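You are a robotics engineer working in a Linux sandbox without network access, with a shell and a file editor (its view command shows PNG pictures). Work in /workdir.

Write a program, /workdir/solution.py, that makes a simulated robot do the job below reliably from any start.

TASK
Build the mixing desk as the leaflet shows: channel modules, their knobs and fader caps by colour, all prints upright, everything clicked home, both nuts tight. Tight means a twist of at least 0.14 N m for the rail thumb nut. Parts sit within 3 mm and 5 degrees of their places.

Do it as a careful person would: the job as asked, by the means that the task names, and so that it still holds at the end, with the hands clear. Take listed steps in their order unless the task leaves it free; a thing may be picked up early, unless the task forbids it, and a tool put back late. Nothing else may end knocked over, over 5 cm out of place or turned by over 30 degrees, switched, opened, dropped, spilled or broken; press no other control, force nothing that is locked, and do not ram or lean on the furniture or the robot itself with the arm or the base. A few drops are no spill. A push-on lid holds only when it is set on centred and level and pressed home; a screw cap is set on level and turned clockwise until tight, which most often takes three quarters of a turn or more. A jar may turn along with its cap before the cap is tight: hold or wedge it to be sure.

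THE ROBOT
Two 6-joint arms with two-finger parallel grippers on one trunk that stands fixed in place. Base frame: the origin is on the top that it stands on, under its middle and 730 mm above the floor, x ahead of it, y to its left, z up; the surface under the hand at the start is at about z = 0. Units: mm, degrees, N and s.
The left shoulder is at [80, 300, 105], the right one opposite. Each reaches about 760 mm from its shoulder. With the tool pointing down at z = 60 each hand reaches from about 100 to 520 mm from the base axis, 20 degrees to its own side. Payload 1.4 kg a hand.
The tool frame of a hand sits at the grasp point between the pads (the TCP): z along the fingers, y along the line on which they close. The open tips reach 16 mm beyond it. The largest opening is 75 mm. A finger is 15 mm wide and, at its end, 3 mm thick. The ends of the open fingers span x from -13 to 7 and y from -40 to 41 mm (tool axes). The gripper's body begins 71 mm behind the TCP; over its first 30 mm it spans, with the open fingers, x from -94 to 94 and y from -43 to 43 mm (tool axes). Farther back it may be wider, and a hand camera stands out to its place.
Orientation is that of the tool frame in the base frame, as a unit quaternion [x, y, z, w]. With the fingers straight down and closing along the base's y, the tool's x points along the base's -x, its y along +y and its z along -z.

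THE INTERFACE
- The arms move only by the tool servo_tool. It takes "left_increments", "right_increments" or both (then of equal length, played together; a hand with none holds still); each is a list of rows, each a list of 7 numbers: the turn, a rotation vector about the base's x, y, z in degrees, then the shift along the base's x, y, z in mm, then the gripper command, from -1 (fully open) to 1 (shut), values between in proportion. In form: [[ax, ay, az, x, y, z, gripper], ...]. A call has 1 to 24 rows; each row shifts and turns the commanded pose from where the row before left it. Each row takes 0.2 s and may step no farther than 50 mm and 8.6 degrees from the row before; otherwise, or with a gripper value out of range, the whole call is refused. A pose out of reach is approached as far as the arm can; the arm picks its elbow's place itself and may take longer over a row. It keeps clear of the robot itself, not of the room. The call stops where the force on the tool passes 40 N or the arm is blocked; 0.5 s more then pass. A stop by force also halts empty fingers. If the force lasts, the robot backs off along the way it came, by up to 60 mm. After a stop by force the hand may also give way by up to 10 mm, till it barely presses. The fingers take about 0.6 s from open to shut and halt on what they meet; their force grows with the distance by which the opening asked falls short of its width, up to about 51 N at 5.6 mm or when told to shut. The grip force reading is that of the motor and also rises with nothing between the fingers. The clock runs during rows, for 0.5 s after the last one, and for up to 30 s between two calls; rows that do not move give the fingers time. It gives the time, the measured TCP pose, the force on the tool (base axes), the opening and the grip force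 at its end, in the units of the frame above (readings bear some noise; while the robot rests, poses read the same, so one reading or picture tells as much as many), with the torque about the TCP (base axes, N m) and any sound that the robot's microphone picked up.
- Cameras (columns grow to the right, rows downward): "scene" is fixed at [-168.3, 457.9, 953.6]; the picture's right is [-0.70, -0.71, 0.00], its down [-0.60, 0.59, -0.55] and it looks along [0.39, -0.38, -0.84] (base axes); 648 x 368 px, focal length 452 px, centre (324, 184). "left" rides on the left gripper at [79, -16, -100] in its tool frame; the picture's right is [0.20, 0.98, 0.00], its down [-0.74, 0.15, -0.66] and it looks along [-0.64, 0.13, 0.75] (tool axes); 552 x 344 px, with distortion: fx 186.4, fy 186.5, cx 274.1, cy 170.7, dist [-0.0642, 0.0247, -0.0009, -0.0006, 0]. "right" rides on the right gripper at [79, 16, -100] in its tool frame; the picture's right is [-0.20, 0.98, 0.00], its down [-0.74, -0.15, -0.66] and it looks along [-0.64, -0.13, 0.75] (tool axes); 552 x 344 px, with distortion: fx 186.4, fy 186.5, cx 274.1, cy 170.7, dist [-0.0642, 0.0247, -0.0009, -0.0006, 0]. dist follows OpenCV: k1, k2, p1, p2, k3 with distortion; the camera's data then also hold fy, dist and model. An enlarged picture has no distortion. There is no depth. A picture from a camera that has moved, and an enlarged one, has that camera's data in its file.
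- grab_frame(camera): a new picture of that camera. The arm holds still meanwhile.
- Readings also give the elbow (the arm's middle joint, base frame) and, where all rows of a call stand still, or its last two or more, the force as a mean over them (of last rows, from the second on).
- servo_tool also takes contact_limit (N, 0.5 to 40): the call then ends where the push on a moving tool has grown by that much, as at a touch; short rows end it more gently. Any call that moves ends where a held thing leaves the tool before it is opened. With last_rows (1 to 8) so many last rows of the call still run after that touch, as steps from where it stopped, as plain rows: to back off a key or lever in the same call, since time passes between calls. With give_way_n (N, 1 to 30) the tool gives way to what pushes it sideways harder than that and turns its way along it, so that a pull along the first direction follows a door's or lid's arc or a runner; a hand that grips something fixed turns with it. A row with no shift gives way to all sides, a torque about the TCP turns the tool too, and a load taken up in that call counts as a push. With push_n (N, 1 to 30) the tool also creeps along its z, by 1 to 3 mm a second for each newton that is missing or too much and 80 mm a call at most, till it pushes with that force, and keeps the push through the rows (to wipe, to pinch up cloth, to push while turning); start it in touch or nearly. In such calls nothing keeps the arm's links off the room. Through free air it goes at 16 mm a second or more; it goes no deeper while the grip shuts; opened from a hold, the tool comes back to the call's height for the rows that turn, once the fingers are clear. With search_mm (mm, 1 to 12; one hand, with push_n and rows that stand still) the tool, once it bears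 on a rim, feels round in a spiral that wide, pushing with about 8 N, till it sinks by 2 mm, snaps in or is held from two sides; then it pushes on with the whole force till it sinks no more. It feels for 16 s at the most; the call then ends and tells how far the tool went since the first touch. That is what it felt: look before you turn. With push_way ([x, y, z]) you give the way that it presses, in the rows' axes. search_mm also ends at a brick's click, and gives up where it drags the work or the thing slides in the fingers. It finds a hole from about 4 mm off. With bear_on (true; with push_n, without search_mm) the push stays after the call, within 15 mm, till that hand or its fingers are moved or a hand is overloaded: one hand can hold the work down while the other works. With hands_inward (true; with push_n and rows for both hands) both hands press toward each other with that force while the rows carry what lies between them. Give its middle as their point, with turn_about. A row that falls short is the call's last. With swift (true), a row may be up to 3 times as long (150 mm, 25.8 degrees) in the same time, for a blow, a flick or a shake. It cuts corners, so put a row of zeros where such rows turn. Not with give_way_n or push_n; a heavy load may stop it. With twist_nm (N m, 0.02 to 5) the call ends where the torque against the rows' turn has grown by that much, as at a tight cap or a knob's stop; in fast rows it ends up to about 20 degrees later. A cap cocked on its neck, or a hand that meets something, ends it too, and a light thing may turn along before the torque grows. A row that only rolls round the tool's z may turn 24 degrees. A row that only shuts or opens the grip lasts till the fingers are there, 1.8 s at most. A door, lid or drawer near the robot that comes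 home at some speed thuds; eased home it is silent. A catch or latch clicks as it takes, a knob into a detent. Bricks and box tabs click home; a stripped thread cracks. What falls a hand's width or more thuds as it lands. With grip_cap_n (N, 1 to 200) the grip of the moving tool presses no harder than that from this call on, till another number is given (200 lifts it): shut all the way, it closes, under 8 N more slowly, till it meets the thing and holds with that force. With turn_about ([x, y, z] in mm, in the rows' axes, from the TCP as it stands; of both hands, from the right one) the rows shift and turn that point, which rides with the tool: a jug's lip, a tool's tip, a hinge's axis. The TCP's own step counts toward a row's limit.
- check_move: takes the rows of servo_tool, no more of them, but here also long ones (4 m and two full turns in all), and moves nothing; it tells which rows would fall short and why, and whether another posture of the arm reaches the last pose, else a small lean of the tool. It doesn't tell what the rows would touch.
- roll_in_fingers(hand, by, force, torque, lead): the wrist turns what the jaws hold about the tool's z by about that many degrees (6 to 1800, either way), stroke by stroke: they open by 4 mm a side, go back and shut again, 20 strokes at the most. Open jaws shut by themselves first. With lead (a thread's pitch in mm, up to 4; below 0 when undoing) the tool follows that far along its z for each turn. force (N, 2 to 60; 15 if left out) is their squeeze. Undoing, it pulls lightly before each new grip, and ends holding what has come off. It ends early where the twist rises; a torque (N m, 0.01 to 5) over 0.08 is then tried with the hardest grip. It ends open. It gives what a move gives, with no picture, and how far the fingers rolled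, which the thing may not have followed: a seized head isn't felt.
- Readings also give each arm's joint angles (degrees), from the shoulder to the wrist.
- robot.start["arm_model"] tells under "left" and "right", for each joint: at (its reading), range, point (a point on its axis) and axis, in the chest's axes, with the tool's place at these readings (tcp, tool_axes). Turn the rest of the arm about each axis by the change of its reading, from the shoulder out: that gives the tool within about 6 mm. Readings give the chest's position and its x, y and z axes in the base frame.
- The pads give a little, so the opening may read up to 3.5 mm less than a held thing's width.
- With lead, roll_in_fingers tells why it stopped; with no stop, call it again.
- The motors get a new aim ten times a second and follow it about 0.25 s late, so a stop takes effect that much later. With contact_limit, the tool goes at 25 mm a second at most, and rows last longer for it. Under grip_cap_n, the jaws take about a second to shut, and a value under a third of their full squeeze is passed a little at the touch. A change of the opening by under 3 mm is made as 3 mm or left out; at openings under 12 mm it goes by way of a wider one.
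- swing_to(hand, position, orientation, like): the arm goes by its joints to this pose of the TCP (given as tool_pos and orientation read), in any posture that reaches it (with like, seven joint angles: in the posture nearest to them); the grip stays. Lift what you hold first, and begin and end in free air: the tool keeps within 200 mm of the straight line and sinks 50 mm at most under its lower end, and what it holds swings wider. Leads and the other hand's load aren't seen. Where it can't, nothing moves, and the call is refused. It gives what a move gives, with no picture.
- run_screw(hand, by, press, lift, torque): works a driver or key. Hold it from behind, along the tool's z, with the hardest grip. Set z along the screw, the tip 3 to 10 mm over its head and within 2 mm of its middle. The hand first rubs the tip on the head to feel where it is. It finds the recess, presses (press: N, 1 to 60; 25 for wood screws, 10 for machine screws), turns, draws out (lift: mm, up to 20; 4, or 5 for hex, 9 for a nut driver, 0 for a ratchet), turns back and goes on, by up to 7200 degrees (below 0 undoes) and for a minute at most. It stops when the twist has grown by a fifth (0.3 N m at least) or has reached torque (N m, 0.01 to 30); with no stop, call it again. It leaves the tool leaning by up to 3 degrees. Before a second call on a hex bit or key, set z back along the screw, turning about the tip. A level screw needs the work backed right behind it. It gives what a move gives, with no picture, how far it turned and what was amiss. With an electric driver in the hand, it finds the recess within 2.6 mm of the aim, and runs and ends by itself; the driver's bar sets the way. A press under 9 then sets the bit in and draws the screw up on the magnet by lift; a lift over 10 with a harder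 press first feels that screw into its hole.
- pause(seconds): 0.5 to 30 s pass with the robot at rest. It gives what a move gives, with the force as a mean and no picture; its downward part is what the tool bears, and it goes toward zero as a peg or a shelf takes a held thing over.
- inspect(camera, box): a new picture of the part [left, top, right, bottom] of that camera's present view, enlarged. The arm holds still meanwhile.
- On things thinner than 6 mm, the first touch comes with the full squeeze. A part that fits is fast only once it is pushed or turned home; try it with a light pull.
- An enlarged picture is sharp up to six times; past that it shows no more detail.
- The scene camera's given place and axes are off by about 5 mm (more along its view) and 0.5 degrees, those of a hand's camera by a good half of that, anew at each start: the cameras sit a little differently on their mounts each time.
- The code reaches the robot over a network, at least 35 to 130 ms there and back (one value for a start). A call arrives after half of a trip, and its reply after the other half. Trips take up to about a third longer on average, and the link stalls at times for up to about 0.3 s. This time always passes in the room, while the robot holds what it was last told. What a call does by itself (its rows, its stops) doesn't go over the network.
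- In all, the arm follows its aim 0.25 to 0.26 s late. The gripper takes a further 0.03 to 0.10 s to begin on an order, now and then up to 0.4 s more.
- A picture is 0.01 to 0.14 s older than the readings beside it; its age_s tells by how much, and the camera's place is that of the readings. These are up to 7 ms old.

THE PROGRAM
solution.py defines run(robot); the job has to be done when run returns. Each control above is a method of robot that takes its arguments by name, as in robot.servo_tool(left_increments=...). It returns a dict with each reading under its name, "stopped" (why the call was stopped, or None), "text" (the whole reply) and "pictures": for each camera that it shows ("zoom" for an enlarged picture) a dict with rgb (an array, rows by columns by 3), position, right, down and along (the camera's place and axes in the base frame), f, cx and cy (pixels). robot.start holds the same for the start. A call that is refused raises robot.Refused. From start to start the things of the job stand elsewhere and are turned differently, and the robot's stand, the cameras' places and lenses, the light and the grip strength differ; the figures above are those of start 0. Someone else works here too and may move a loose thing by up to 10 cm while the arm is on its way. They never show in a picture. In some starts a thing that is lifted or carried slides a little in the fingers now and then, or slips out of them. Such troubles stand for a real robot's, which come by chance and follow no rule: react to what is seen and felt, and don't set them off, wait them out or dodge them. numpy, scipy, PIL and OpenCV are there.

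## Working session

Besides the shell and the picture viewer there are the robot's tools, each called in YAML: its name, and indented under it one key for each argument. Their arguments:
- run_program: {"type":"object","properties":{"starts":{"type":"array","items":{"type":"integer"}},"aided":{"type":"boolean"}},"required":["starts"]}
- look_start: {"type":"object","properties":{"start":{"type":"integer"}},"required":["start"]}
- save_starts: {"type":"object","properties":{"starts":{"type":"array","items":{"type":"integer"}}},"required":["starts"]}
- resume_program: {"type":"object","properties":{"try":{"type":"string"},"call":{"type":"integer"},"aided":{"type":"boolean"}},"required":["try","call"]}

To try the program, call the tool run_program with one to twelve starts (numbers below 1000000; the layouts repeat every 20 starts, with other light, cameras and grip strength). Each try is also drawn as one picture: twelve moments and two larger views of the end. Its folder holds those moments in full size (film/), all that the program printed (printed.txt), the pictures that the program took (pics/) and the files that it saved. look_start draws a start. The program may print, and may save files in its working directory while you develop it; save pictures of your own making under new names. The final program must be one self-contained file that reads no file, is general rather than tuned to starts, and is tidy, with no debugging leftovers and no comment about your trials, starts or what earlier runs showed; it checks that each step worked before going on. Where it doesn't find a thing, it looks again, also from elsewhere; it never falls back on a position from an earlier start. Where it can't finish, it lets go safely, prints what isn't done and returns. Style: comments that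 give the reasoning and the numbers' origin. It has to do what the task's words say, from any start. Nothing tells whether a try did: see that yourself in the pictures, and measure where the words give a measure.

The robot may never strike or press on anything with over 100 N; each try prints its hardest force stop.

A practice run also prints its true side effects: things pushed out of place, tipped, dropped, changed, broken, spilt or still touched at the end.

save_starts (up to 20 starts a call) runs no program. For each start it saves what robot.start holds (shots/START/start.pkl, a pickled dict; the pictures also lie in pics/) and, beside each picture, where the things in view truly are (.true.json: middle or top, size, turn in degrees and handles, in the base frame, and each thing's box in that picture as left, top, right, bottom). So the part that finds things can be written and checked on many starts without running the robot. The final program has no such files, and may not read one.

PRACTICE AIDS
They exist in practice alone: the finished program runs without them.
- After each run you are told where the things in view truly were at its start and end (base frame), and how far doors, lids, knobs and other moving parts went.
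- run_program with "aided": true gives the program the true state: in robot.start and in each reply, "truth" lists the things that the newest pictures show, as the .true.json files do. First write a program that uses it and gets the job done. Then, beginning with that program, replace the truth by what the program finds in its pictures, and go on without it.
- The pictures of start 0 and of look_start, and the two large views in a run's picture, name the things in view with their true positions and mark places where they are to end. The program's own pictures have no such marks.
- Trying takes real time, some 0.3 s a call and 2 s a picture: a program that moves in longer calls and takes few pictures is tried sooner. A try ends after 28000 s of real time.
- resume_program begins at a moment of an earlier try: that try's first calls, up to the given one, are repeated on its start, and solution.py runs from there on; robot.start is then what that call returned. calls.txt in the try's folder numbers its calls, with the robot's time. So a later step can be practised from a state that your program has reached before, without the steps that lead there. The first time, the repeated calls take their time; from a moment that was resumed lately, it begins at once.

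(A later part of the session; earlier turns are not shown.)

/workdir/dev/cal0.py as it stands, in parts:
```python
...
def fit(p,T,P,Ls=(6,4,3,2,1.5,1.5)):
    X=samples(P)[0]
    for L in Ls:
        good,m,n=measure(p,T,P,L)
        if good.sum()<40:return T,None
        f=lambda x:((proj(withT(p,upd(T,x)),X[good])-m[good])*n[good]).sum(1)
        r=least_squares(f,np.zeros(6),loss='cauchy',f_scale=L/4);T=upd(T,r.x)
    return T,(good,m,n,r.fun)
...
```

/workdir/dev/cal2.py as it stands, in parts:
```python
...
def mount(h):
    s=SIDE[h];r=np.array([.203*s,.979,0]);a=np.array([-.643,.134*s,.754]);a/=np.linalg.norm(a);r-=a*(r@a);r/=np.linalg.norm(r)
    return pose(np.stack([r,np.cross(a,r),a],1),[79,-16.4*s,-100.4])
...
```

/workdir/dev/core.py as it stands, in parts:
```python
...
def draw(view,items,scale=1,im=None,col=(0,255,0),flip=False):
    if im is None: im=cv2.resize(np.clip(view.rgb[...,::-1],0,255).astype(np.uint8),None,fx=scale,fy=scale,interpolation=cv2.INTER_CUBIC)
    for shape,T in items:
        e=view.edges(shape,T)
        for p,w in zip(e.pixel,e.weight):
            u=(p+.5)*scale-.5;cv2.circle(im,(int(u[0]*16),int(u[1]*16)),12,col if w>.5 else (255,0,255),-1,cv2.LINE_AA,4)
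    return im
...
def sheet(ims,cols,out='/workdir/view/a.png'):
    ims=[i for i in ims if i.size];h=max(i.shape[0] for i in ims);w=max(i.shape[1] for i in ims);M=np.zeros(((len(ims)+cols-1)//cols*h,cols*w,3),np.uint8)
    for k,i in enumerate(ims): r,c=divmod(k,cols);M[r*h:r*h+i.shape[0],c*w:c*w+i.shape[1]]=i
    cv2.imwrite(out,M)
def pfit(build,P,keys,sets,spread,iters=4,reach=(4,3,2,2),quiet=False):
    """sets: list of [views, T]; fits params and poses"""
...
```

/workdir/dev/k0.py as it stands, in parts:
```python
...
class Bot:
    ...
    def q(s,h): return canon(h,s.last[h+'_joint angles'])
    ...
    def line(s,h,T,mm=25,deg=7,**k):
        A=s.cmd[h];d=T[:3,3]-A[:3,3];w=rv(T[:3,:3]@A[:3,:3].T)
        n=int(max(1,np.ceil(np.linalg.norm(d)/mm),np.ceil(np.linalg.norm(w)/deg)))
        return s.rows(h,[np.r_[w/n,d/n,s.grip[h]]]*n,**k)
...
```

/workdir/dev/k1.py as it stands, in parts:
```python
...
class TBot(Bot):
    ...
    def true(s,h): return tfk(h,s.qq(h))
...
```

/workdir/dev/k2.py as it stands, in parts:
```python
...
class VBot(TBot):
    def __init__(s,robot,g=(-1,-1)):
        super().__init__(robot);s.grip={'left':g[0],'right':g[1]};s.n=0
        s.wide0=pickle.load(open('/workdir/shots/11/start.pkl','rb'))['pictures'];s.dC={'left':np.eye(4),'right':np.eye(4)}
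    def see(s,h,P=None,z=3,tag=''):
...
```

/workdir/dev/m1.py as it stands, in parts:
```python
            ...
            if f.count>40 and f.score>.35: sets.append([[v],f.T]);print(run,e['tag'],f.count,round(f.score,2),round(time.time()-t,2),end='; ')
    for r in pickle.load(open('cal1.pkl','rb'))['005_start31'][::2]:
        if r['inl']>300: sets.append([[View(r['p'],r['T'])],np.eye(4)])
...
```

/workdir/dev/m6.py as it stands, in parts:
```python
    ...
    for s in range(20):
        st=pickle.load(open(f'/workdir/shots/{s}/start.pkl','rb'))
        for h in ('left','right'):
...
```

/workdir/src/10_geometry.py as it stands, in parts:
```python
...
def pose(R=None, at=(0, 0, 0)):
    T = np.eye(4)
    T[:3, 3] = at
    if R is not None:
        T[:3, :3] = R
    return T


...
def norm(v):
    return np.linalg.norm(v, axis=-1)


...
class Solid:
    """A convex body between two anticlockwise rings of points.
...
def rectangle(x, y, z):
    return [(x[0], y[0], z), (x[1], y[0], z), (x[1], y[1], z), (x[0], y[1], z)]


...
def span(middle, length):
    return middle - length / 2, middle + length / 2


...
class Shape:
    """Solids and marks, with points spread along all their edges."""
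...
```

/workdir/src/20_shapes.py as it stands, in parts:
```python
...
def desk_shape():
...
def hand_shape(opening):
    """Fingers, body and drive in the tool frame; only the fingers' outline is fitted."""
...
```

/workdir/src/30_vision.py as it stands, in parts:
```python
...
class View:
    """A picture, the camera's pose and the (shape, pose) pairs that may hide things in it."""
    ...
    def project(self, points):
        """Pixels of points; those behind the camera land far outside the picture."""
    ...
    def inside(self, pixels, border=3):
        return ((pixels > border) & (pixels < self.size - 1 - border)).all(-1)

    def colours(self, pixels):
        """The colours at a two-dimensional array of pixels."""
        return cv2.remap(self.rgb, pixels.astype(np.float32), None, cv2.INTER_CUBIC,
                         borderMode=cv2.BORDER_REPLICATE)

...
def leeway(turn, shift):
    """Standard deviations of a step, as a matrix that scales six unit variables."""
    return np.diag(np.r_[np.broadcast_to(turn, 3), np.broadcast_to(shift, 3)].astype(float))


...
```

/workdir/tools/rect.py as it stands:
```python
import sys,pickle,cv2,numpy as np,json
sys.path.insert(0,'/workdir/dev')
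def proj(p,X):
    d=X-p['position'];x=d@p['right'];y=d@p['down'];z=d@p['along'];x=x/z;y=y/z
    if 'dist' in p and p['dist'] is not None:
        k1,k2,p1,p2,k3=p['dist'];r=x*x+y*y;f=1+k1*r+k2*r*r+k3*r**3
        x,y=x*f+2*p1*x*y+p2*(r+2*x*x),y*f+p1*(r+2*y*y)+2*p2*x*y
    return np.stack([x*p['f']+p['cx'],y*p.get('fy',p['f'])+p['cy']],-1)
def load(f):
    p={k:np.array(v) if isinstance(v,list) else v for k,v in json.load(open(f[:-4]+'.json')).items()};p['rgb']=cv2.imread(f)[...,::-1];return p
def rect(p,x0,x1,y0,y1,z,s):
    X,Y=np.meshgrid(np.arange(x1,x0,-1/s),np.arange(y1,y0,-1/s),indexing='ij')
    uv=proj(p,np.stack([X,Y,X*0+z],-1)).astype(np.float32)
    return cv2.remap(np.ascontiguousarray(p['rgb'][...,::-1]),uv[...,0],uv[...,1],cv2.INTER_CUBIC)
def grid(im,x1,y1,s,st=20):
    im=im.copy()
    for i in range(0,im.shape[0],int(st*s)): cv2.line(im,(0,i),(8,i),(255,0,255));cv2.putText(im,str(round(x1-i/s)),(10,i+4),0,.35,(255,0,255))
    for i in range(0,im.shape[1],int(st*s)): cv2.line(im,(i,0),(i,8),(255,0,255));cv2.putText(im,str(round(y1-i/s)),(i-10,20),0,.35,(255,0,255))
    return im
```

run_program:
  starts: [11]

```text
start 11: the program ran to its end; ended at 79 s after 139 calls; force stops 0; side effects: none; picture: runs/014_start11/film.png
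truly, at the start (base frame, mm): module clamp rail middle [101.0, 62.0, 10.0], turned 91.0 degrees; red channel module middle [379.0, 346.0, 34.0], turned -90.0 degrees; red channel knob middle [223.0, -213.0, 19.0], turned -90.0 degrees; red fader cap middle [214.0, 218.0, 18.0], turned 177.0 degrees; green channel module middle [379.0, 407.0, 34.0], turned -90.0 degrees; yellow channel module middle [379.0, 224.0, 34.0], turned -90.0 degrees; green channel knob middle [165.0, -156.0, 19.0], turned 11.0 degrees; green fader cap middle [199.0, 271.0, 18.0], turned 21.0 degrees; blue channel module middle [379.0, 285.0, 34.0], turned -90.0 degrees; blue channel knob middle [207.0, -258.0, 19.0], turned 10.0 degrees; yellow channel knob middle [222.0, -352.0, 9.0], turned 5.0 degrees; rail thumb nut middle [377.0, -163.0, 18.0], turned -122.0 degrees; rail thumb nut middle [353.0, -235.0, 18.0], turned -90.0 degrees; level meter module middle [433.0, -183.0, 29.0], turned -90.0 degrees; plug-in battery pack middle [498.0, -264.0, 29.0], turned 96.0 degrees; stub aerial middle [353.0, -295.0, 59.0], turned -90.0 degrees
truly, at the end (base frame, mm): module clamp rail middle [101.0, 62.0, 10.0], turned 91.0 degrees; red channel module middle [379.0, 346.0, 34.0], turned -90.0 degrees; red channel knob middle [333.0, -83.0, 58.0], turned -90.0 degrees; red fader cap middle [214.0, 218.0, 18.0], turned 177.0 degrees; green channel module middle [379.0, 407.0, 34.0], turned -90.0 degrees; yellow channel module middle [379.0, 224.0, 34.0], turned -90.0 degrees; green channel knob middle [165.0, -156.0, 19.0], turned 11.0 degrees; green fader cap middle [199.0, 271.0, 18.0], turned 21.0 degrees; blue channel module middle [379.0, 285.0, 34.0], turned -90.0 degrees; blue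 channel knob middle [207.0, -258.0, 19.0], turned 10.0 degrees; rail thumb nut middle [377.0, -163.0, 18.0], turned -122.0 degrees; rail thumb nut middle [353.0, -235.0, 18.0], turned -90.0 degrees; level meter module middle [433.0, -183.0, 29.0], turned -90.0 degrees; plug-in battery pack middle [498.0, -264.0, 29.0], turned 96.0 degrees; stub aerial middle [353.0, -295.0, 59.0], turned -90.0 degrees; headphone level knob middle [288.0, -185.0, 19.0], turned -90.0 degrees
seen [ 233.17 -215.16    4.7 ] 0.76
seen [ 233.36 -215.92    4.82] 0.73
shut t6 [ 233.8 -215.6   25.4] e [-0.7  0.1  0.6] F [-2.1, -0.2, -0.2] [-0.66, -0.71, -0.02] op 16.6 []
rel [ 0.43 -0.06 20.58] [-0.1  -0.48 21.43] 0.67
aligned 9 [ 0.17 -0.33  0.42  0.49  3.53  2.08] 0.8 294
2.6 [-0.49  2.22  0.98] [1.4, 0.4, 8.5] []
2.6 [-0.56  2.21  1.01] [2.1, 0.8, 17.2] []
2.6 [-0.62  2.2   1.04] [1.8, -1.3, 19.9] []
aligned 0 [0.13 0.58 0.1  0.02 1.98 1.78] 0.79 279
2.0 [-0.13  1.86  0.98] [0.5, -0.4, 9.3] []
2.0 [-0.15  1.83  0.96] [3.7, 0.7, 18.6] []
2.0 [-0.23  1.82  0.96] [1.9, 0.0, 21.2] []
aligned 2 [-0.29  0.05  0.29 -0.03  1.59  1.24] 0.8 270
1.5 [-0.18  1.76  0.96] [2.8, 0.7, 13.1] []
1.5 [-0.3   1.78  0.98] [3.8, 1.0, 17.2] []
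1.5 [-0.32  1.8   0.95] [2.3, 0.3, 20.4] []
aligned 5 [ 0.21 -0.27  0.2   0.19  0.79  1.1 ] 0.79 264
1.0 [0.23 0.74 1.02] [2.3, 0.6, 14.1] []
1.0 [0.21 0.74 0.97] [2.3, 1.0, 18.3] []
1.0 [0.17 0.76 0.98] [2.2, -1.2, 20.5] []
aligned 9 [-0.17  0.07  0.35 -0.77  0.51  0.99] 0.8 266
0.5 [-0.24  0.52  0.93] [2.5, 1.0, 15.3] []
0.5 [-0.35  0.53  0.88] [2.9, 1.2, 18.3] []
0.5 [-0.47  0.5   0.82] [1.9, -0.4, 21.7] []
aligned 4 [-0.03 -0.09  0.24 -0.07  0.03  1.33] 0.78 261
0 [ 0.26 -1.4  -4.64] [-0.2, -1.7, -0.2] []
0 [ 0.4  -1.36 -7.25] [0.5, 0.4, 0.4] []
0 [ 0.36 -1.32 -9.81] [1.3, 1.5, 4.5] []
0 [ 0.38 -1.32 -9.78] [2.5, 1.5, 9.6] []
0 [ 0.34 -1.28 -9.78] [2.5, 1.4, 14.0] []
0 [ 0.34 -1.22 -9.73] [2.4, 0.3, 20.0] []
0 [ 0.26 -1.19 -9.73] [2.1, 0.4, 23.0] []
0 [ 0.22 -1.1  -9.77] [3.1, -0.6, 28.9] []
[342.78 -85.53  44.56]
real 194.22247958183289
```

```bash
cd /workdir/dev; cat cal0.py | head -80; cat tri.py; cat > mos.py <<'E'
from core import *
C1=pickle.load(open('cal1.pkl','rb'));print({k:len(v) for k,v in C1.items()})
ims=[]
for key in C1:
    xs=np.arange(330,-420,-1.);ys=np.arange(560,-560,-1.);X,Y=np.meshgrid(xs,ys,indexing='ij');P=np.stack([X,Y,X*0-38],-1)
    best=np.zeros(X.shape);M=np.zeros(X.shape+(3,),np.uint8)
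    for r in C1[key]:
        if r['inl']<250: continue
        v=View(r['p'],r['T']);px=v.project(P);d=v.eye-P;q=d[...,2]/norm(d)**3*v.inside(px)*(px[...,1]<175)
        c=v.colours(px);m=q>best;M[m]=np.clip(c[m],0,255);best[m]=q[m]
    M=M[...,::-1].copy()
    for x in range(300,-420,-100): cv2.putText(M,str(x),(0,330-x),0,.5,(255,0,255));cv2.line(M,(30,330-x),(1120,330-x),(255,0,255))
    for y in range(500,-560,-100): cv2.putText(M,str(y),(560-y,15),0,.5,(255,0,255));cv2.line(M,(560-y,20),(560-y,750),(255,0,255))
    ims.append(M)
sheet(ims[:2],1)
E
python mos.py
```

```text
import sys;sys.path[:0]=['/workdir/tools','/workdir/dev']
from rect import *
from k0 import *
from scipy.optimize import least_squares
from scipy.ndimage import map_coordinates,gaussian_filter1d
np.set_printoptions(suppress=True,linewidth=200,precision=2)
OFF=.5
# rects: cx,cy,lx,ly,polarity
def rects(P):
    R=[]
    for i in range(4):
        R.append((-36,113-52*i,P['sl'],P['sw'],1));R.append((-36,113-52*i,P['sl']-P['e'],P['sw']-P['e'],-1))
        R.append((P['tx'],113-52*i+P['ty'],P['tl'],P['tw'],2))
    R+= [(P['bx'],P['by'],P['sw'],P['bl'],1),(P['bx'],P['by'],P['sw']-P['e'],P['bl']-P['e'],-1)]
    R+= [(P['mx'],P['my'],P['ml'],P['sw'],1),(P['mx'],P['my'],P['ml']-P['e'],P['sw']-P['e'],-1)]
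    return R
P0=dict(sl=78,sw=10.4,e=6.8,tx=-103.6,ty=0,tl=11.4,tw=34.4,bx=85,by=31,bl=48.2,mx=71,my=-104,ml=36.2)
def samples(P):
    X=[];N=[];pol=[]
    for (cx,cy,lx,ly,s),(_,_,ax,ay,_) in zip(rects(P),rects(P0)):
        for sg in(-1,1):
            for t in np.linspace(-.36,.36,max(1,int(ax/4))) if ax>8 else [0]: X.append([cx+t*lx,cy+sg*ly/2,0]);N.append([0,sg,0]);pol.append(s)
            for t in np.linspace(-.36,.36,max(1,int(ay/4))) if ay>8 else [0]: X.append([cx+sg*lx/2,cy+t*ly,0]);N.append([sg,0,0]);pol.append(s)
    return np.array(X,float),np.array(N,float),np.array(pol)
def camT(p): 
    R=np.stack([p['right'],p['down'],p['along']],1);u,_,v=np.linalg.svd(R);return pose(u@v,p['position'])
def withT(p,T): q=dict(p);q.update(position=T[:3,3],right=T[:3,0],down=T[:3,1],along=T[:3,2]);return q
def upd(T,x): return pose(rm(x[:3])@T[:3,:3],T[:3,3]+x[3:])
def tmpl(s):
    im=np.zeros((int(240*s),int(300*s)),np.float32)
    for cx,cy,lx,ly,k in rects(P0):
        if k>0: cv2.rectangle(im,(int((150-cy-ly/2)*s),int((120-cx-lx/2)*s)),(int((150-cy+ly/2)*s),int((120-cx+lx/2)*s)),1 if k==1 else .6,-1)
    return im
def feat(p):
    g=p['rgb'].max(2).astype(np.float32);return g
def measure(p,T,P,L):
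    X,N,pol=samples(P);q=withT(p,T);g=cv2.GaussianBlur(feat(p),(0,0),.6)
    uv=proj(q,X);t=proj(q,X+np.cross(N,[0,0,1.]))-uv;t/=np.linalg.norm(t,axis=1)[:,None];n=np.stack([-t[:,1],t[:,0]],1)
    n*=np.sign(((proj(q,X+N)-uv)*n).sum(1))[:,None]
    s=np.arange(-L-1,L+1.01,.25);pts=uv[:,None]+n[:,None]*s[None,:,None]
    pr=map_coordinates(g,[pts[...,1]-OFF,pts[...,0]-OFF],order=3,mode='nearest')
    d=-(pr[:,4:]-pr[:,:-4])*np.sign(pol)[:,None];d=gaussian_filter1d(d,1.5,axis=1);ss=s[2:-2];i=np.arange(len(d))
    pk=np.zeros_like(d);pk[:,1:-1]=np.where((d[:,1:-1]>=d[:,:-2])&(d[:,1:-1]>d[:,2:]),d[:,1:-1],0)
    k=np.clip(np.argmax(pk*np.exp(-(ss/L/1.5)**2),1),1,len(ss)-2);o=ss[k]+.25*np.clip(.5*(d[i,k-1]-d[i,k+1])/(d[i,k-1]-2*d[i,k]+d[i,k+1]-1e-9),-1,1);d=pk
    good=(d[i,k]>12)&(uv[:,0]>3)&(uv[:,0]<g.shape[1]-3)&(uv[:,1]>3)&(uv[:,1]<g.shape[0]-3)&((X-T[:3,3])@T[:3,2]>20)
    return good,uv+n*o[:,None],n
def fit(p,T,P,Ls=(6,4,3,2,1.5,1.5)):
    X=samples(P)[0]
    for L in Ls:
        good,m,n=measure(p,T,P,L)
        if good.sum()<40:return T,None
        f=lambda x:((proj(withT(p,upd(T,x)),X[good])-m[good])*n[good]).sum(1)
        r=least_squares(f,np.zeros(6),loss='cauchy',f_scale=L/4);T=upd(T,r.x)
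    return T,(good,m,n,r.fun)
def coarse(p,T):
    s=.5;best=None;tm=cv2.GaussianBlur(tmpl(s),(0,0),1.5);g=feat(p);hp=np.clip(g-cv2.medianBlur(p['rgb'].max(2),21),0,60)
    for dx in (-3,0,3):
     for dy in (-3,0,3):
      for a in (-4,0,4):
        T1=upd(T,np.r_[dx,dy,a,0,0,0]);q=withT(p,T1);q['rgb']=hp[...,None]
        X,Y=np.meshgrid(np.arange(170,-170,-1/s),np.arange(200,-200,-1/s),indexing='ij');W=np.stack([X,Y,X*0],-1);uv=proj(q,W).astype(np.float32);uv[(W-T1[:3,3])@T1[:3,2]<30]=-9
        im=cv2.GaussianBlur(cv2.remap(hp,uv[...,0],uv[...,1],cv2.INTER_LINEAR),(0,0),1.)
        c=cv2.matchTemplate(im,tm,cv2.TM_CCOEFF_NORMED);_,v,_,l=cv2.minMaxLoc(c)
        if best is None or v>best[0]: best=(v,upd(T1,np.r_[0,0,0,-(50-l[1]/s),-(50-l[0]/s),0]))
    return best
if __name__=='__main__':
  out={}
  for run in sys.argv[1:]:
    log=pickle.load(open(f'/workdir/runs/{run}/log.pkl','rb'));D=pose(None,[340,22,40]);res=[]
    for e in log:
        p=e['pic'];T0=inv(D)@camT(p);v,T=coarse(p,T0);T,m=fit(p,T,P0)
        if m is None: print('fail');continue
        inl=(abs(m[3])<.6).sum()
        res.append(dict(h=e['cam'],q=canon(e['cam'],e['last'][e['cam']+'_joint angles']),T=T,T0=T0,inl=inl,n=m[0].sum(),p=p,rms=np.median(abs(m[3]))))
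    print(run,[(int(r['inl']),int(r['n'])) for r in res])
    out[run]=res
  pickle.dump(out,open('/workdir/dev/cal0.pkl','wb'))
from k1 import *
def ray(e,uv):
    p=e['pic'];C=e['C'];d=C[:3,:3]@[(uv[0]-p['cx'])/p['f'],(uv[1]-p['cy'])/p['f'],1];return C[:3,3],d/np.linalg.norm(d)
def tri(*obs):
    A=np.zeros((3,3));b=np.zeros(3)
    for e,uv in obs:
        o,d=ray(e,uv);M=np.eye(3)-np.outer(d,d);A+=M;b+=M@o
    return np.linalg.solve(A,b)
def onz(e,uv,z): o,d=ray(e,uv);return o+d*(z-o[2])/d[2]
if __name__=='__main__':
    L=[e for e in pickle.load(open('/workdir/runs/006_start11/log.pkl','rb')) if e['box'] is not None]
    def m(k,x,y): return L[k],((x/.9-552*(k%4)),(y/.9-344*(k//4)))
    print('tang top',tri(m(13,726,1117),m(14,1202,1073),m(16,256,1351)))
    print('slot front',tri(m(13,749,974),m(14,1319,1075),m(16,268,1283)))
    print('slot rear',tri(m(13,701,1229),m(14,1040,1023),m(16,242,1414)))
    print('corner FR',tri(m(14,1383,993),m(15,1857,1078),m(16,230,1250)))
    print('corner FL',tri(m(14,1335,1156),m(15,1834,1138),m(16,313,1268)))
    print('corner RR',tri(m(12,136,1165),m(15,1617,1025),m(16,198,1497)))
    print('corner RL',tri(m(12,286,1188),m(15,1617,1099),m(16,250,1504)))
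    print('tab',tri(m(12,150,1220),m(15,1578,1027),m(16,204,1513)),tri(m(12,245,1234),m(15,1582,1077),m(16,237,1518)))
    print('shaft top',tri(m(12,232,1093),m(15,1668,1082),m(16,230,1473)))
    print('cap line',tri(m(10,1221,825),m(11,1789,796)))
    print('knob top z27',onz(*m(0,251,204),27),'nut 25',onz(*m(4,255,516),25))
{'005_start11': 72, '005_start31': 72}
```

View /workdir/view/a.png

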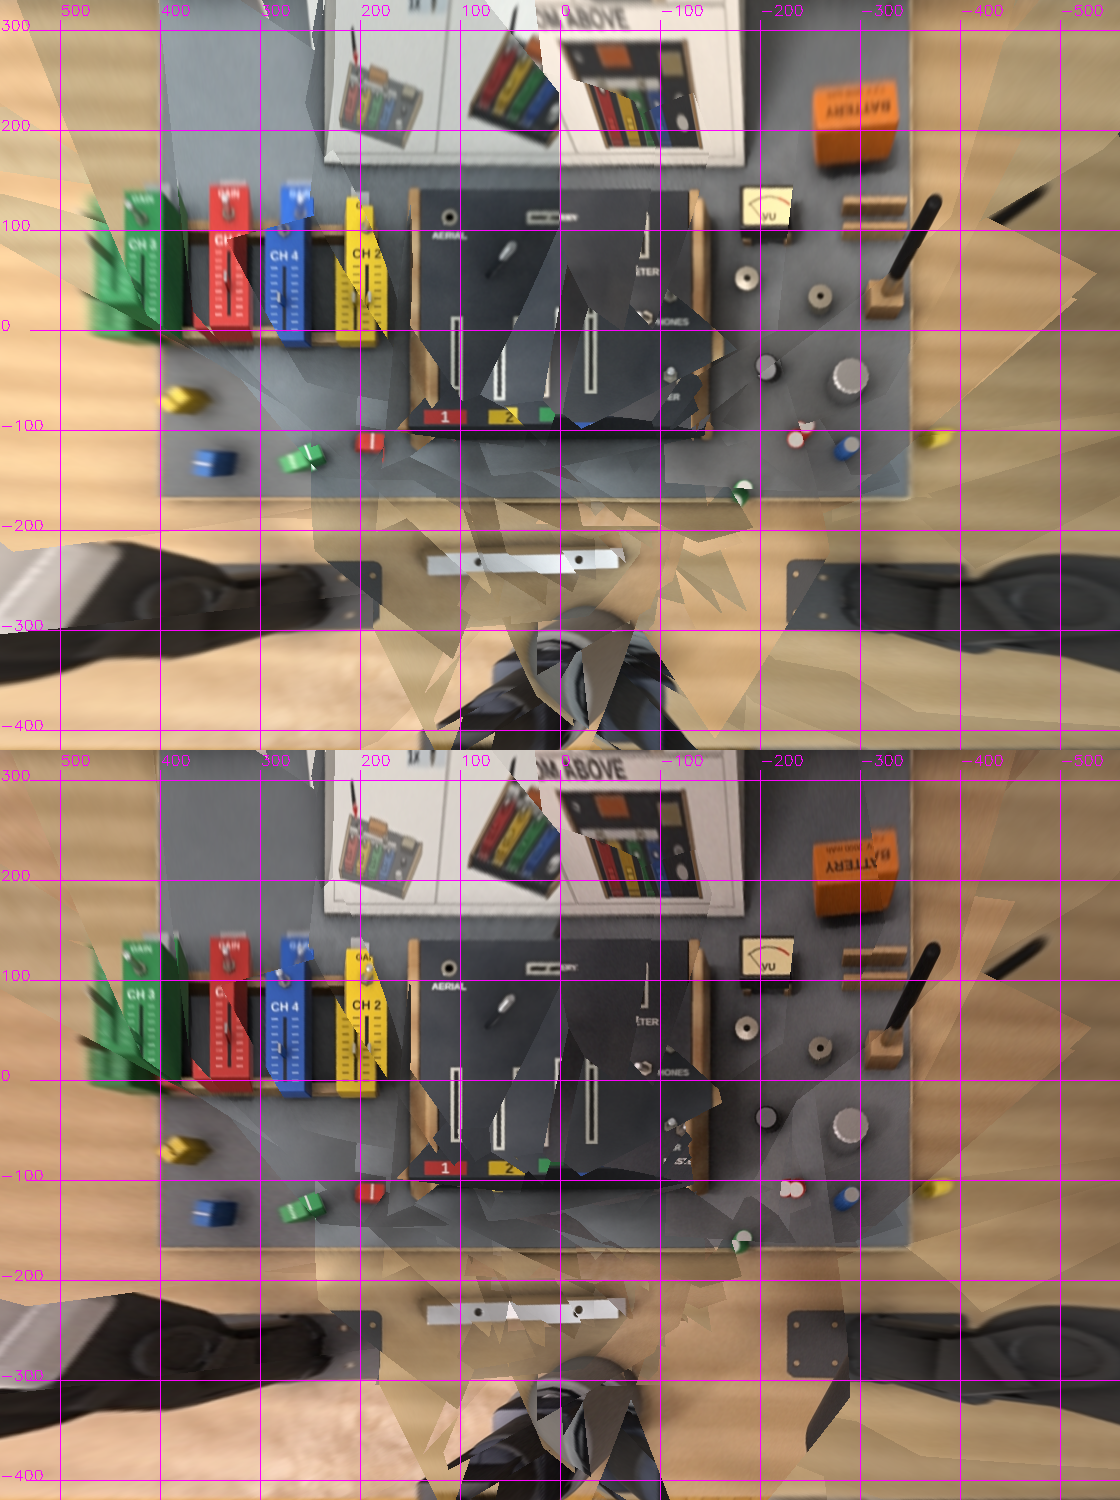

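```bash
cd /workdir/dev; cat > m7.py <<'E'
from core import *
import json
def camT(p):
    u,_,v=np.linalg.svd(np.c_[p['right'],p['down'],p['along']]);return pose(u@v,p['position'])
def truth(s):
    out={}
    for f in glob.glob(f'/workdir/shots/{s}/pics/*.true.json'):
        d=json.load(open(f));d=d if isinstance(d,list) else d.get('things',d)
        for t in d: out[(t['name'],tuple(t['centre']))]=t
    return list(out.values())
def desk_true(s):
    b=[t for t in truth(s) if t['name']=='blue channel module'][0]['centre'];return pose(None,[b[0]-51,b[1]-261,48])
def furn(P):
    z=-38;a=np.radians(P['lean']);top=(P['lx']+P['lh']*np.sin(a),z+P['lh']*np.cos(a));y=span(P['ly'],P['lw'])
    S=[box((P['bx0'],P['bx1']),(P['by0'],P['by1']),(z-10,z)),Solid(rectangle((P['lx'],P['lx']+3),y,z),rectangle((top[0],top[0]+3),y,top[1]))]
    S+=[box(span(x,P['rw']),(P['r0'],P['r1']),(z,z+P['rh']),hue=WOOD) for x in (P['rx0'],P['rx1'])]
    S+=[box(span(x,P['qw']),(P['q0'],P['q1']),(z,z+P['rh']),hue=WOOD) for x in (P['qx0'],P['qx1'])]
    S+=[box(span(P['ax'],P['aw']),span(P['ay'],P['aw']),(z,z+P['ah']),hue=WOOD)]
    return Shape(S,[],6.03)
P=dict(bx0=-168,bx1=330,by0=-349,by1=401,lean=20,lx=165,lh=297,ly=26,lw=420,rw=8,r0=175,r1=410,rh=13,rx0=-8,rx1=88,qw=7,q0=-335,q1=-280,qx0=92,qx1=116,ax=25,ay=-319,aw=28,ah=20)
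if __name__=='__main__':
    ims=[]
    for s in (0,3,7,9,10,14):
        st=pickle.load(open(f'/workdir/shots/{s}/start.pkl','rb'));p=st['pictures']['scene'];v=View(p,camT(p));D=desk_true(s)
        ims.append(draw(v,[(furn(P),D),(desk_shape(),D)],1.3))
    sheet(ims,3)
E
python m7.py
```

```text
(no output)
```

View /workdir/view/a.png

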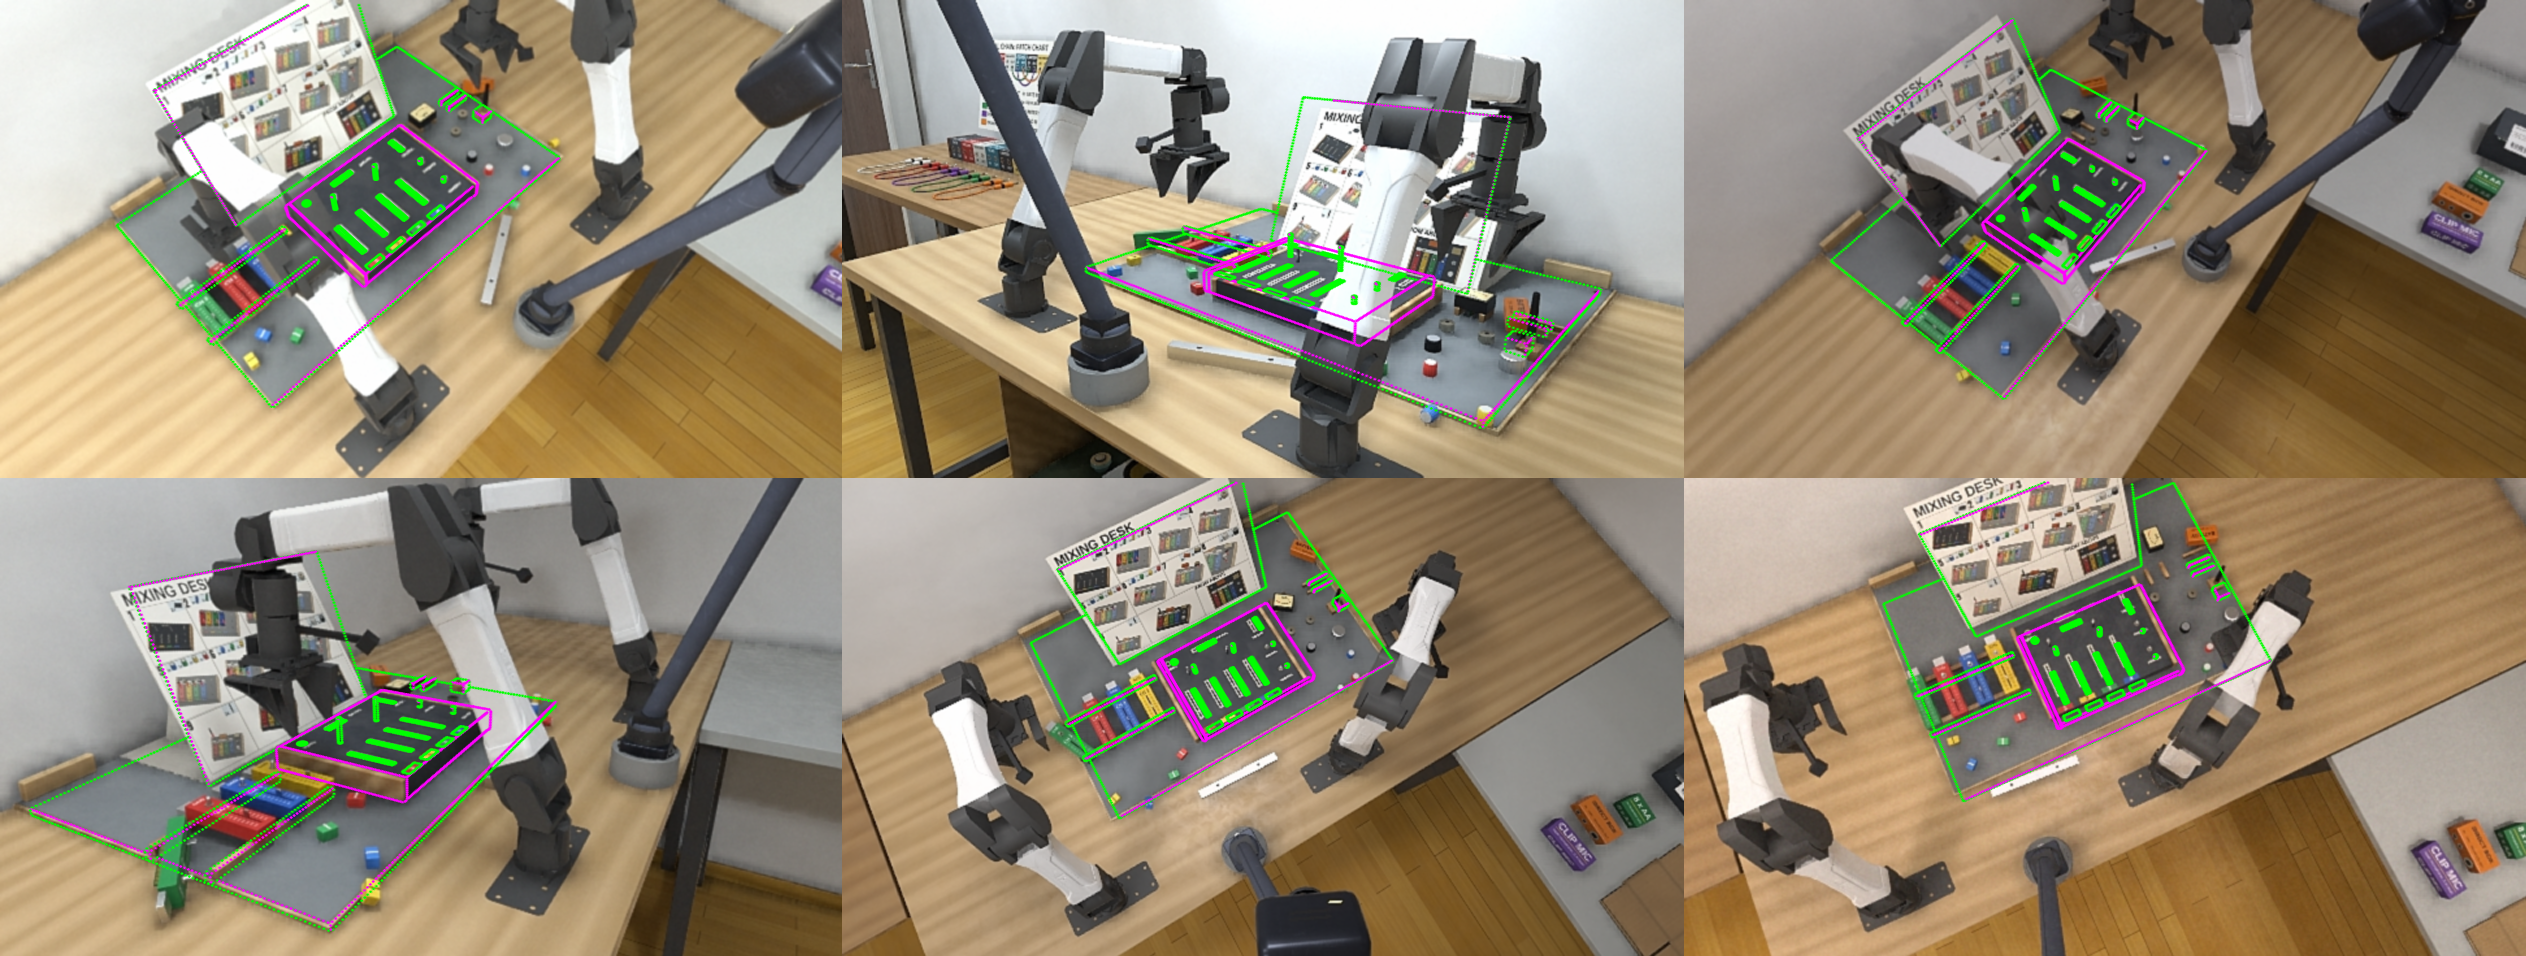

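```bash
cd /workdir/dev; cat cal2.py cal4.py; cat > m8.py <<'E'
from m7 import *
P.update(lean=28,lh=300,bx1=335)
sets=[]
for s in range(20):
    st=pickle.load(open(f'/workdir/shots/{s}/start.pkl','rb'));p=st['pictures']['scene'];v=View(p,inv(desk_true(s))@camT(p))
    f=fit([(furn(P),np.eye(4)),(desk_shape(),np.eye(4))],[v],leeway(.4,9));sets.append([[v],f.T])
C1=pickle.load(open('cal1.pkl','rb'))
S2=[[[View(r['p'],r['T'],[(hand_shape(78),r['T']@inv(__import__('k1').mount(r['h'])))])],np.eye(4)] for k in C1 for r in C1[k][::3] if r['inl']>300]
for k in range(2): P=pfit(furn,P,['bx0','by0','by1','lx','ly','lw','rw','r0','rh','rx0','rx1','qw','q0','q1','qx0','qx1','ax','ay','aw','ah'],S2,leeway(.02,.1),iters=5,reach=(5,4,3,2))
for k in range(3): P=pfit(furn,P,['lean','lh','bx1','r1'],sets,leeway(.2,2),iters=5,reach=(5,4,3,2))
sheet([draw(s[0][0],[(furn(P),s[1])],1.3) for s in sets[:3]]+[draw(s[0][0],[(furn(P),s[1])],1.5) for s in S2[::4][:9]],3)
E
python m8.py
```

```text
from cal0 import *
out=pickle.load(open('/workdir/dev/cal1.pkl','rb'))
def mount(h):
    s=SIDE[h];r=np.array([.203*s,.979,0]);a=np.array([-.643,.134*s,.754]);a/=np.linalg.norm(a);r-=a*(r@a);r/=np.linalg.norm(r)
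    return pose(np.stack([r,np.cross(a,r),a],1),[79,-16.4*s,-100.4])
def grav(q):
    # gravity moment arms about j2,j3,j4,j5,j6 for a mass at the hand
    R=Ry(q[1]);p3=R@[0,0,264];R=R@Ry(q[2]);p4=p3+R@[-60,0,245];R=R@Ry(q[3]);p5=p4+R@[0,0,74];a5=R[:,0];R=R@Rx(q[4])@Rz(q[5]);c=p5+R@[15,0,70]
    g=np.array([0,0,-1.])
    return np.array([0,(c[0]+.8*p4[0]+p3[0])/1000,(c[0]-p3[0]+.8*(p4[0]-p3[0]))/500,(c[0]-p4[0])/150,np.cross(c-p5,g)@a5/70,np.cross(c-p5,g)@R[:,2]/15])
def model(h,q,x,use):
    qq=q+x[:6]+x[12:18]*grav(q)*use[0]+use[1]*x[18:24]*np.tanh(grav(q)*20)+use[2]*x[24:30]*(q-[0,0,90,70,0,0])/100
    return pose(rm(x[30:33]*use[3]))@fk(h,qq)@mount(h)@pose(rm(x[6:9]),x[9:12])
if __name__=='__main__':
 for run,R in out.items():
  R=[r for r in R if r['inl']>280]
  for use in ((0,0,0,0),(1,0,0,0),(1,1,0,0),(1,0,1,0),(1,1,1,1)):
    def f(x):
        o=[];D=pose(Rz(x[-1]),x[-4:-1]+[340,22,40])
        for r in R:
            k=0 if r['h']=='left' else 33
            M=model(r['h'],r['q'],x[k:k+33],use);T=D@r['T'];c=(inv(T)@D)[:3,3];c=np.r_[c,1]
            o.append(np.r_[rv(M[:3,:3]@T[:3,:3].T)*3,(M@c-T@c)[:3]])
        return np.r_[np.ravel(o),x*.03]
    s=least_squares(f,np.zeros(70),loss='soft_l1',f_scale=.5,max_nfev=15);e=s.fun[:-70].reshape(-1,6)/[3,3,3,1,1,1]
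    print(run,use,len(R),'med',np.median(abs(e),0),'rms',np.sqrt((e**2).mean(0)),'desk',s.x[-4:])
    for k in(0,33):print('   ',s.x[k:k+6],s.x[k+6:k+12],*[s.x[k+12+6*i:k+18+6*i][:6 if i<3 else 3] for i in range(4) if use[i]])
from cal2 import *
def chain(h,q):
    F=[];T=pose(None,[60,300*SIDE[h],64]);F.append(T)
    T=T@pose(Rz(q[0]))@pose(None,[20,0,41]);F.append(T)
    T=T@pose(Ry(q[1]))@pose(None,[0,0,264]);F.append(T)
    T=T@pose(Ry(q[2]))@pose(None,[-60,0,245]);F.append(T)
    T=T@pose(Ry(q[3]))@pose(None,[0,0,74]);F.append(T)
    T=T@pose(Rx(q[4]));F.append(T);T=T@pose(Rz(q[5]))@pose(None,[44,0,166.3]);F.append(T@mount(h));return F
def mod2(h,q,x):
    g=grav(q);qq=q+x[:6]+x[18:24]*g+x[24:30]*np.tanh(g*20)+x[30:36]*(q-[0,0,90,70,0,0])/100
    F=chain(h,qq);T=F[-1]@pose(rm(x[6:9]),x[9:12]);B=F[0]
    return B@pose(rm(x[12:15]),x[15:18])@inv(B)@T
for run,RR in out.items():
  for h in SIDE:
    R=[r for r in RR if r['h']==h and r['inl']>280];D=pose(None,[340,22,40])
    for name,idx in (('base',[]),('grav',range(19,24)),('lash',range(25,30)),('scale',range(30,36)),('all',range(19,36))):
        I=[1,2,3,4,5]+list(range(6,18))+list(idx)
        def f(y):
            x=np.zeros(36);x[I]=y;o=[]
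            for r in R:
                M=mod2(h,r['q'],x);T=D@r['T'];c=np.r_[(inv(T)@D)[:3,3],1]
                o.append(np.r_[rv(M[:3,:3]@T[:3,:3].T)*3,(M@c-T@c)[:3]])
            return np.r_[np.ravel(o),y*.03]
        y=np.zeros(len(I));w=1
        for it in range(7):
            r0=f(y)
            if it in(0,2): J=np.stack([(f(y+np.eye(len(I))[i]*.01)-r0)/.01 for i in range(len(I))],1)
            if it>1:
                e=np.linalg.norm(r0[:-len(I)].reshape(-1,6),axis=1);w=np.r_[np.repeat(1/np.sqrt(1+(e/1.)**2),6),np.ones(len(I))]
            else: w=np.ones(len(r0))
            y-=np.linalg.lstsq(J*w[:,None],r0*w,rcond=None)[0]
        e=f(y)[:-len(I)].reshape(-1,6)/[3,3,3,1,1,1]
        print(run[-2:],h[0],name,'rms',1.48*np.median(abs(e),0),'off',y[:5],'mnt',y[5:11],'base',y[11:17],y[17:])
bx0=-166.68(0.03) by0=-348.68(0.10) by1=399.30(0.14) lx=165.52(0.06) ly=26.45(0.04) lw=420.49(0.08) rw=11.52(0.14) r0=175.91(0.18) rh=9.99(0.13) rx0=-8.64(0.10) rx1=90.63(0.12) qw=2.00(0.24) q0=-339.77(0.34) q1=-280.74(0.24) qx0=91.31(0.17) qx1=114.70(0.18) ax=24.48(0.19) ay=-319.57(0.21) aw=28.15(0.20) ah=15.00(0.29)
scores [0.73 0.54 0.64 0.72 0.65 0.59 0.63 0.71 0.62 0.79 0.69 0.74 0.76 0.79 0.62 0.72 0.68 0.76 0.58 0.73 0.68 0.64 0.75 0.65 0.71 0.69 0.71 0.73 0.66 0.81 0.8  0.73 0.79 0.78 0.82 0.68 0.67 0.77 0.72
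 0.77 0.6 ]
bx0=-166.65(0.03) by0=-348.58(0.10) by1=399.05(0.14) lx=165.56(0.06) ly=26.46(0.04) lw=420.60(0.08) rw=12.53(0.14) r0=175.90(0.18) rh=9.70(0.13) rx0=-9.47(0.09) rx1=90.79(0.12) qw=1.52(0.23) q0=-340.20(0.32) q1=-280.84(0.25) qx0=91.33(0.17) qx1=114.85(0.17) ax=24.53(0.21) ay=-319.38(0.23) aw=28.04(0.23) ah=14.09(0.29)
scores [0.75 0.56 0.65 0.72 0.64 0.61 0.66 0.71 0.64 0.79 0.7  0.75 0.77 0.8  0.64 0.76 0.69 0.75 0.6  0.75 0.69 0.66 0.75 0.66 0.71 0.69 0.72 0.74 0.68 0.83 0.82 0.74 0.8  0.78 0.82 0.71 0.68 0.8  0.74
 0.78 0.63]
lean=28.15(0.05) lh=301.87(0.13) bx1=340.00(0.20) r1=405.95(0.40)
scores [0.67 0.64 0.58 0.61 0.71 0.57 0.69 0.72 0.61 0.62 0.79 0.65 0.66 0.62 0.72 0.66 0.73 0.65 0.67 0.66]
lean=28.15(0.05) lh=302.02(0.12) bx1=343.88(0.19) r1=401.57(0.36)
scores [0.68 0.66 0.58 0.62 0.72 0.59 0.7  0.73 0.63 0.62 0.81 0.68 0.68 0.63 0.75 0.66 0.75 0.66 0.68 0.66]
lean=28.13(0.05) lh=302.02(0.12) bx1=344.25(0.19) r1=398.96(0.31)
scores [0.68 0.67 0.59 0.62 0.73 0.6  0.7  0.73 0.63 0.63 0.81 0.68 0.68 0.63 0.75 0.66 0.75 0.66 0.68 0.66]
```

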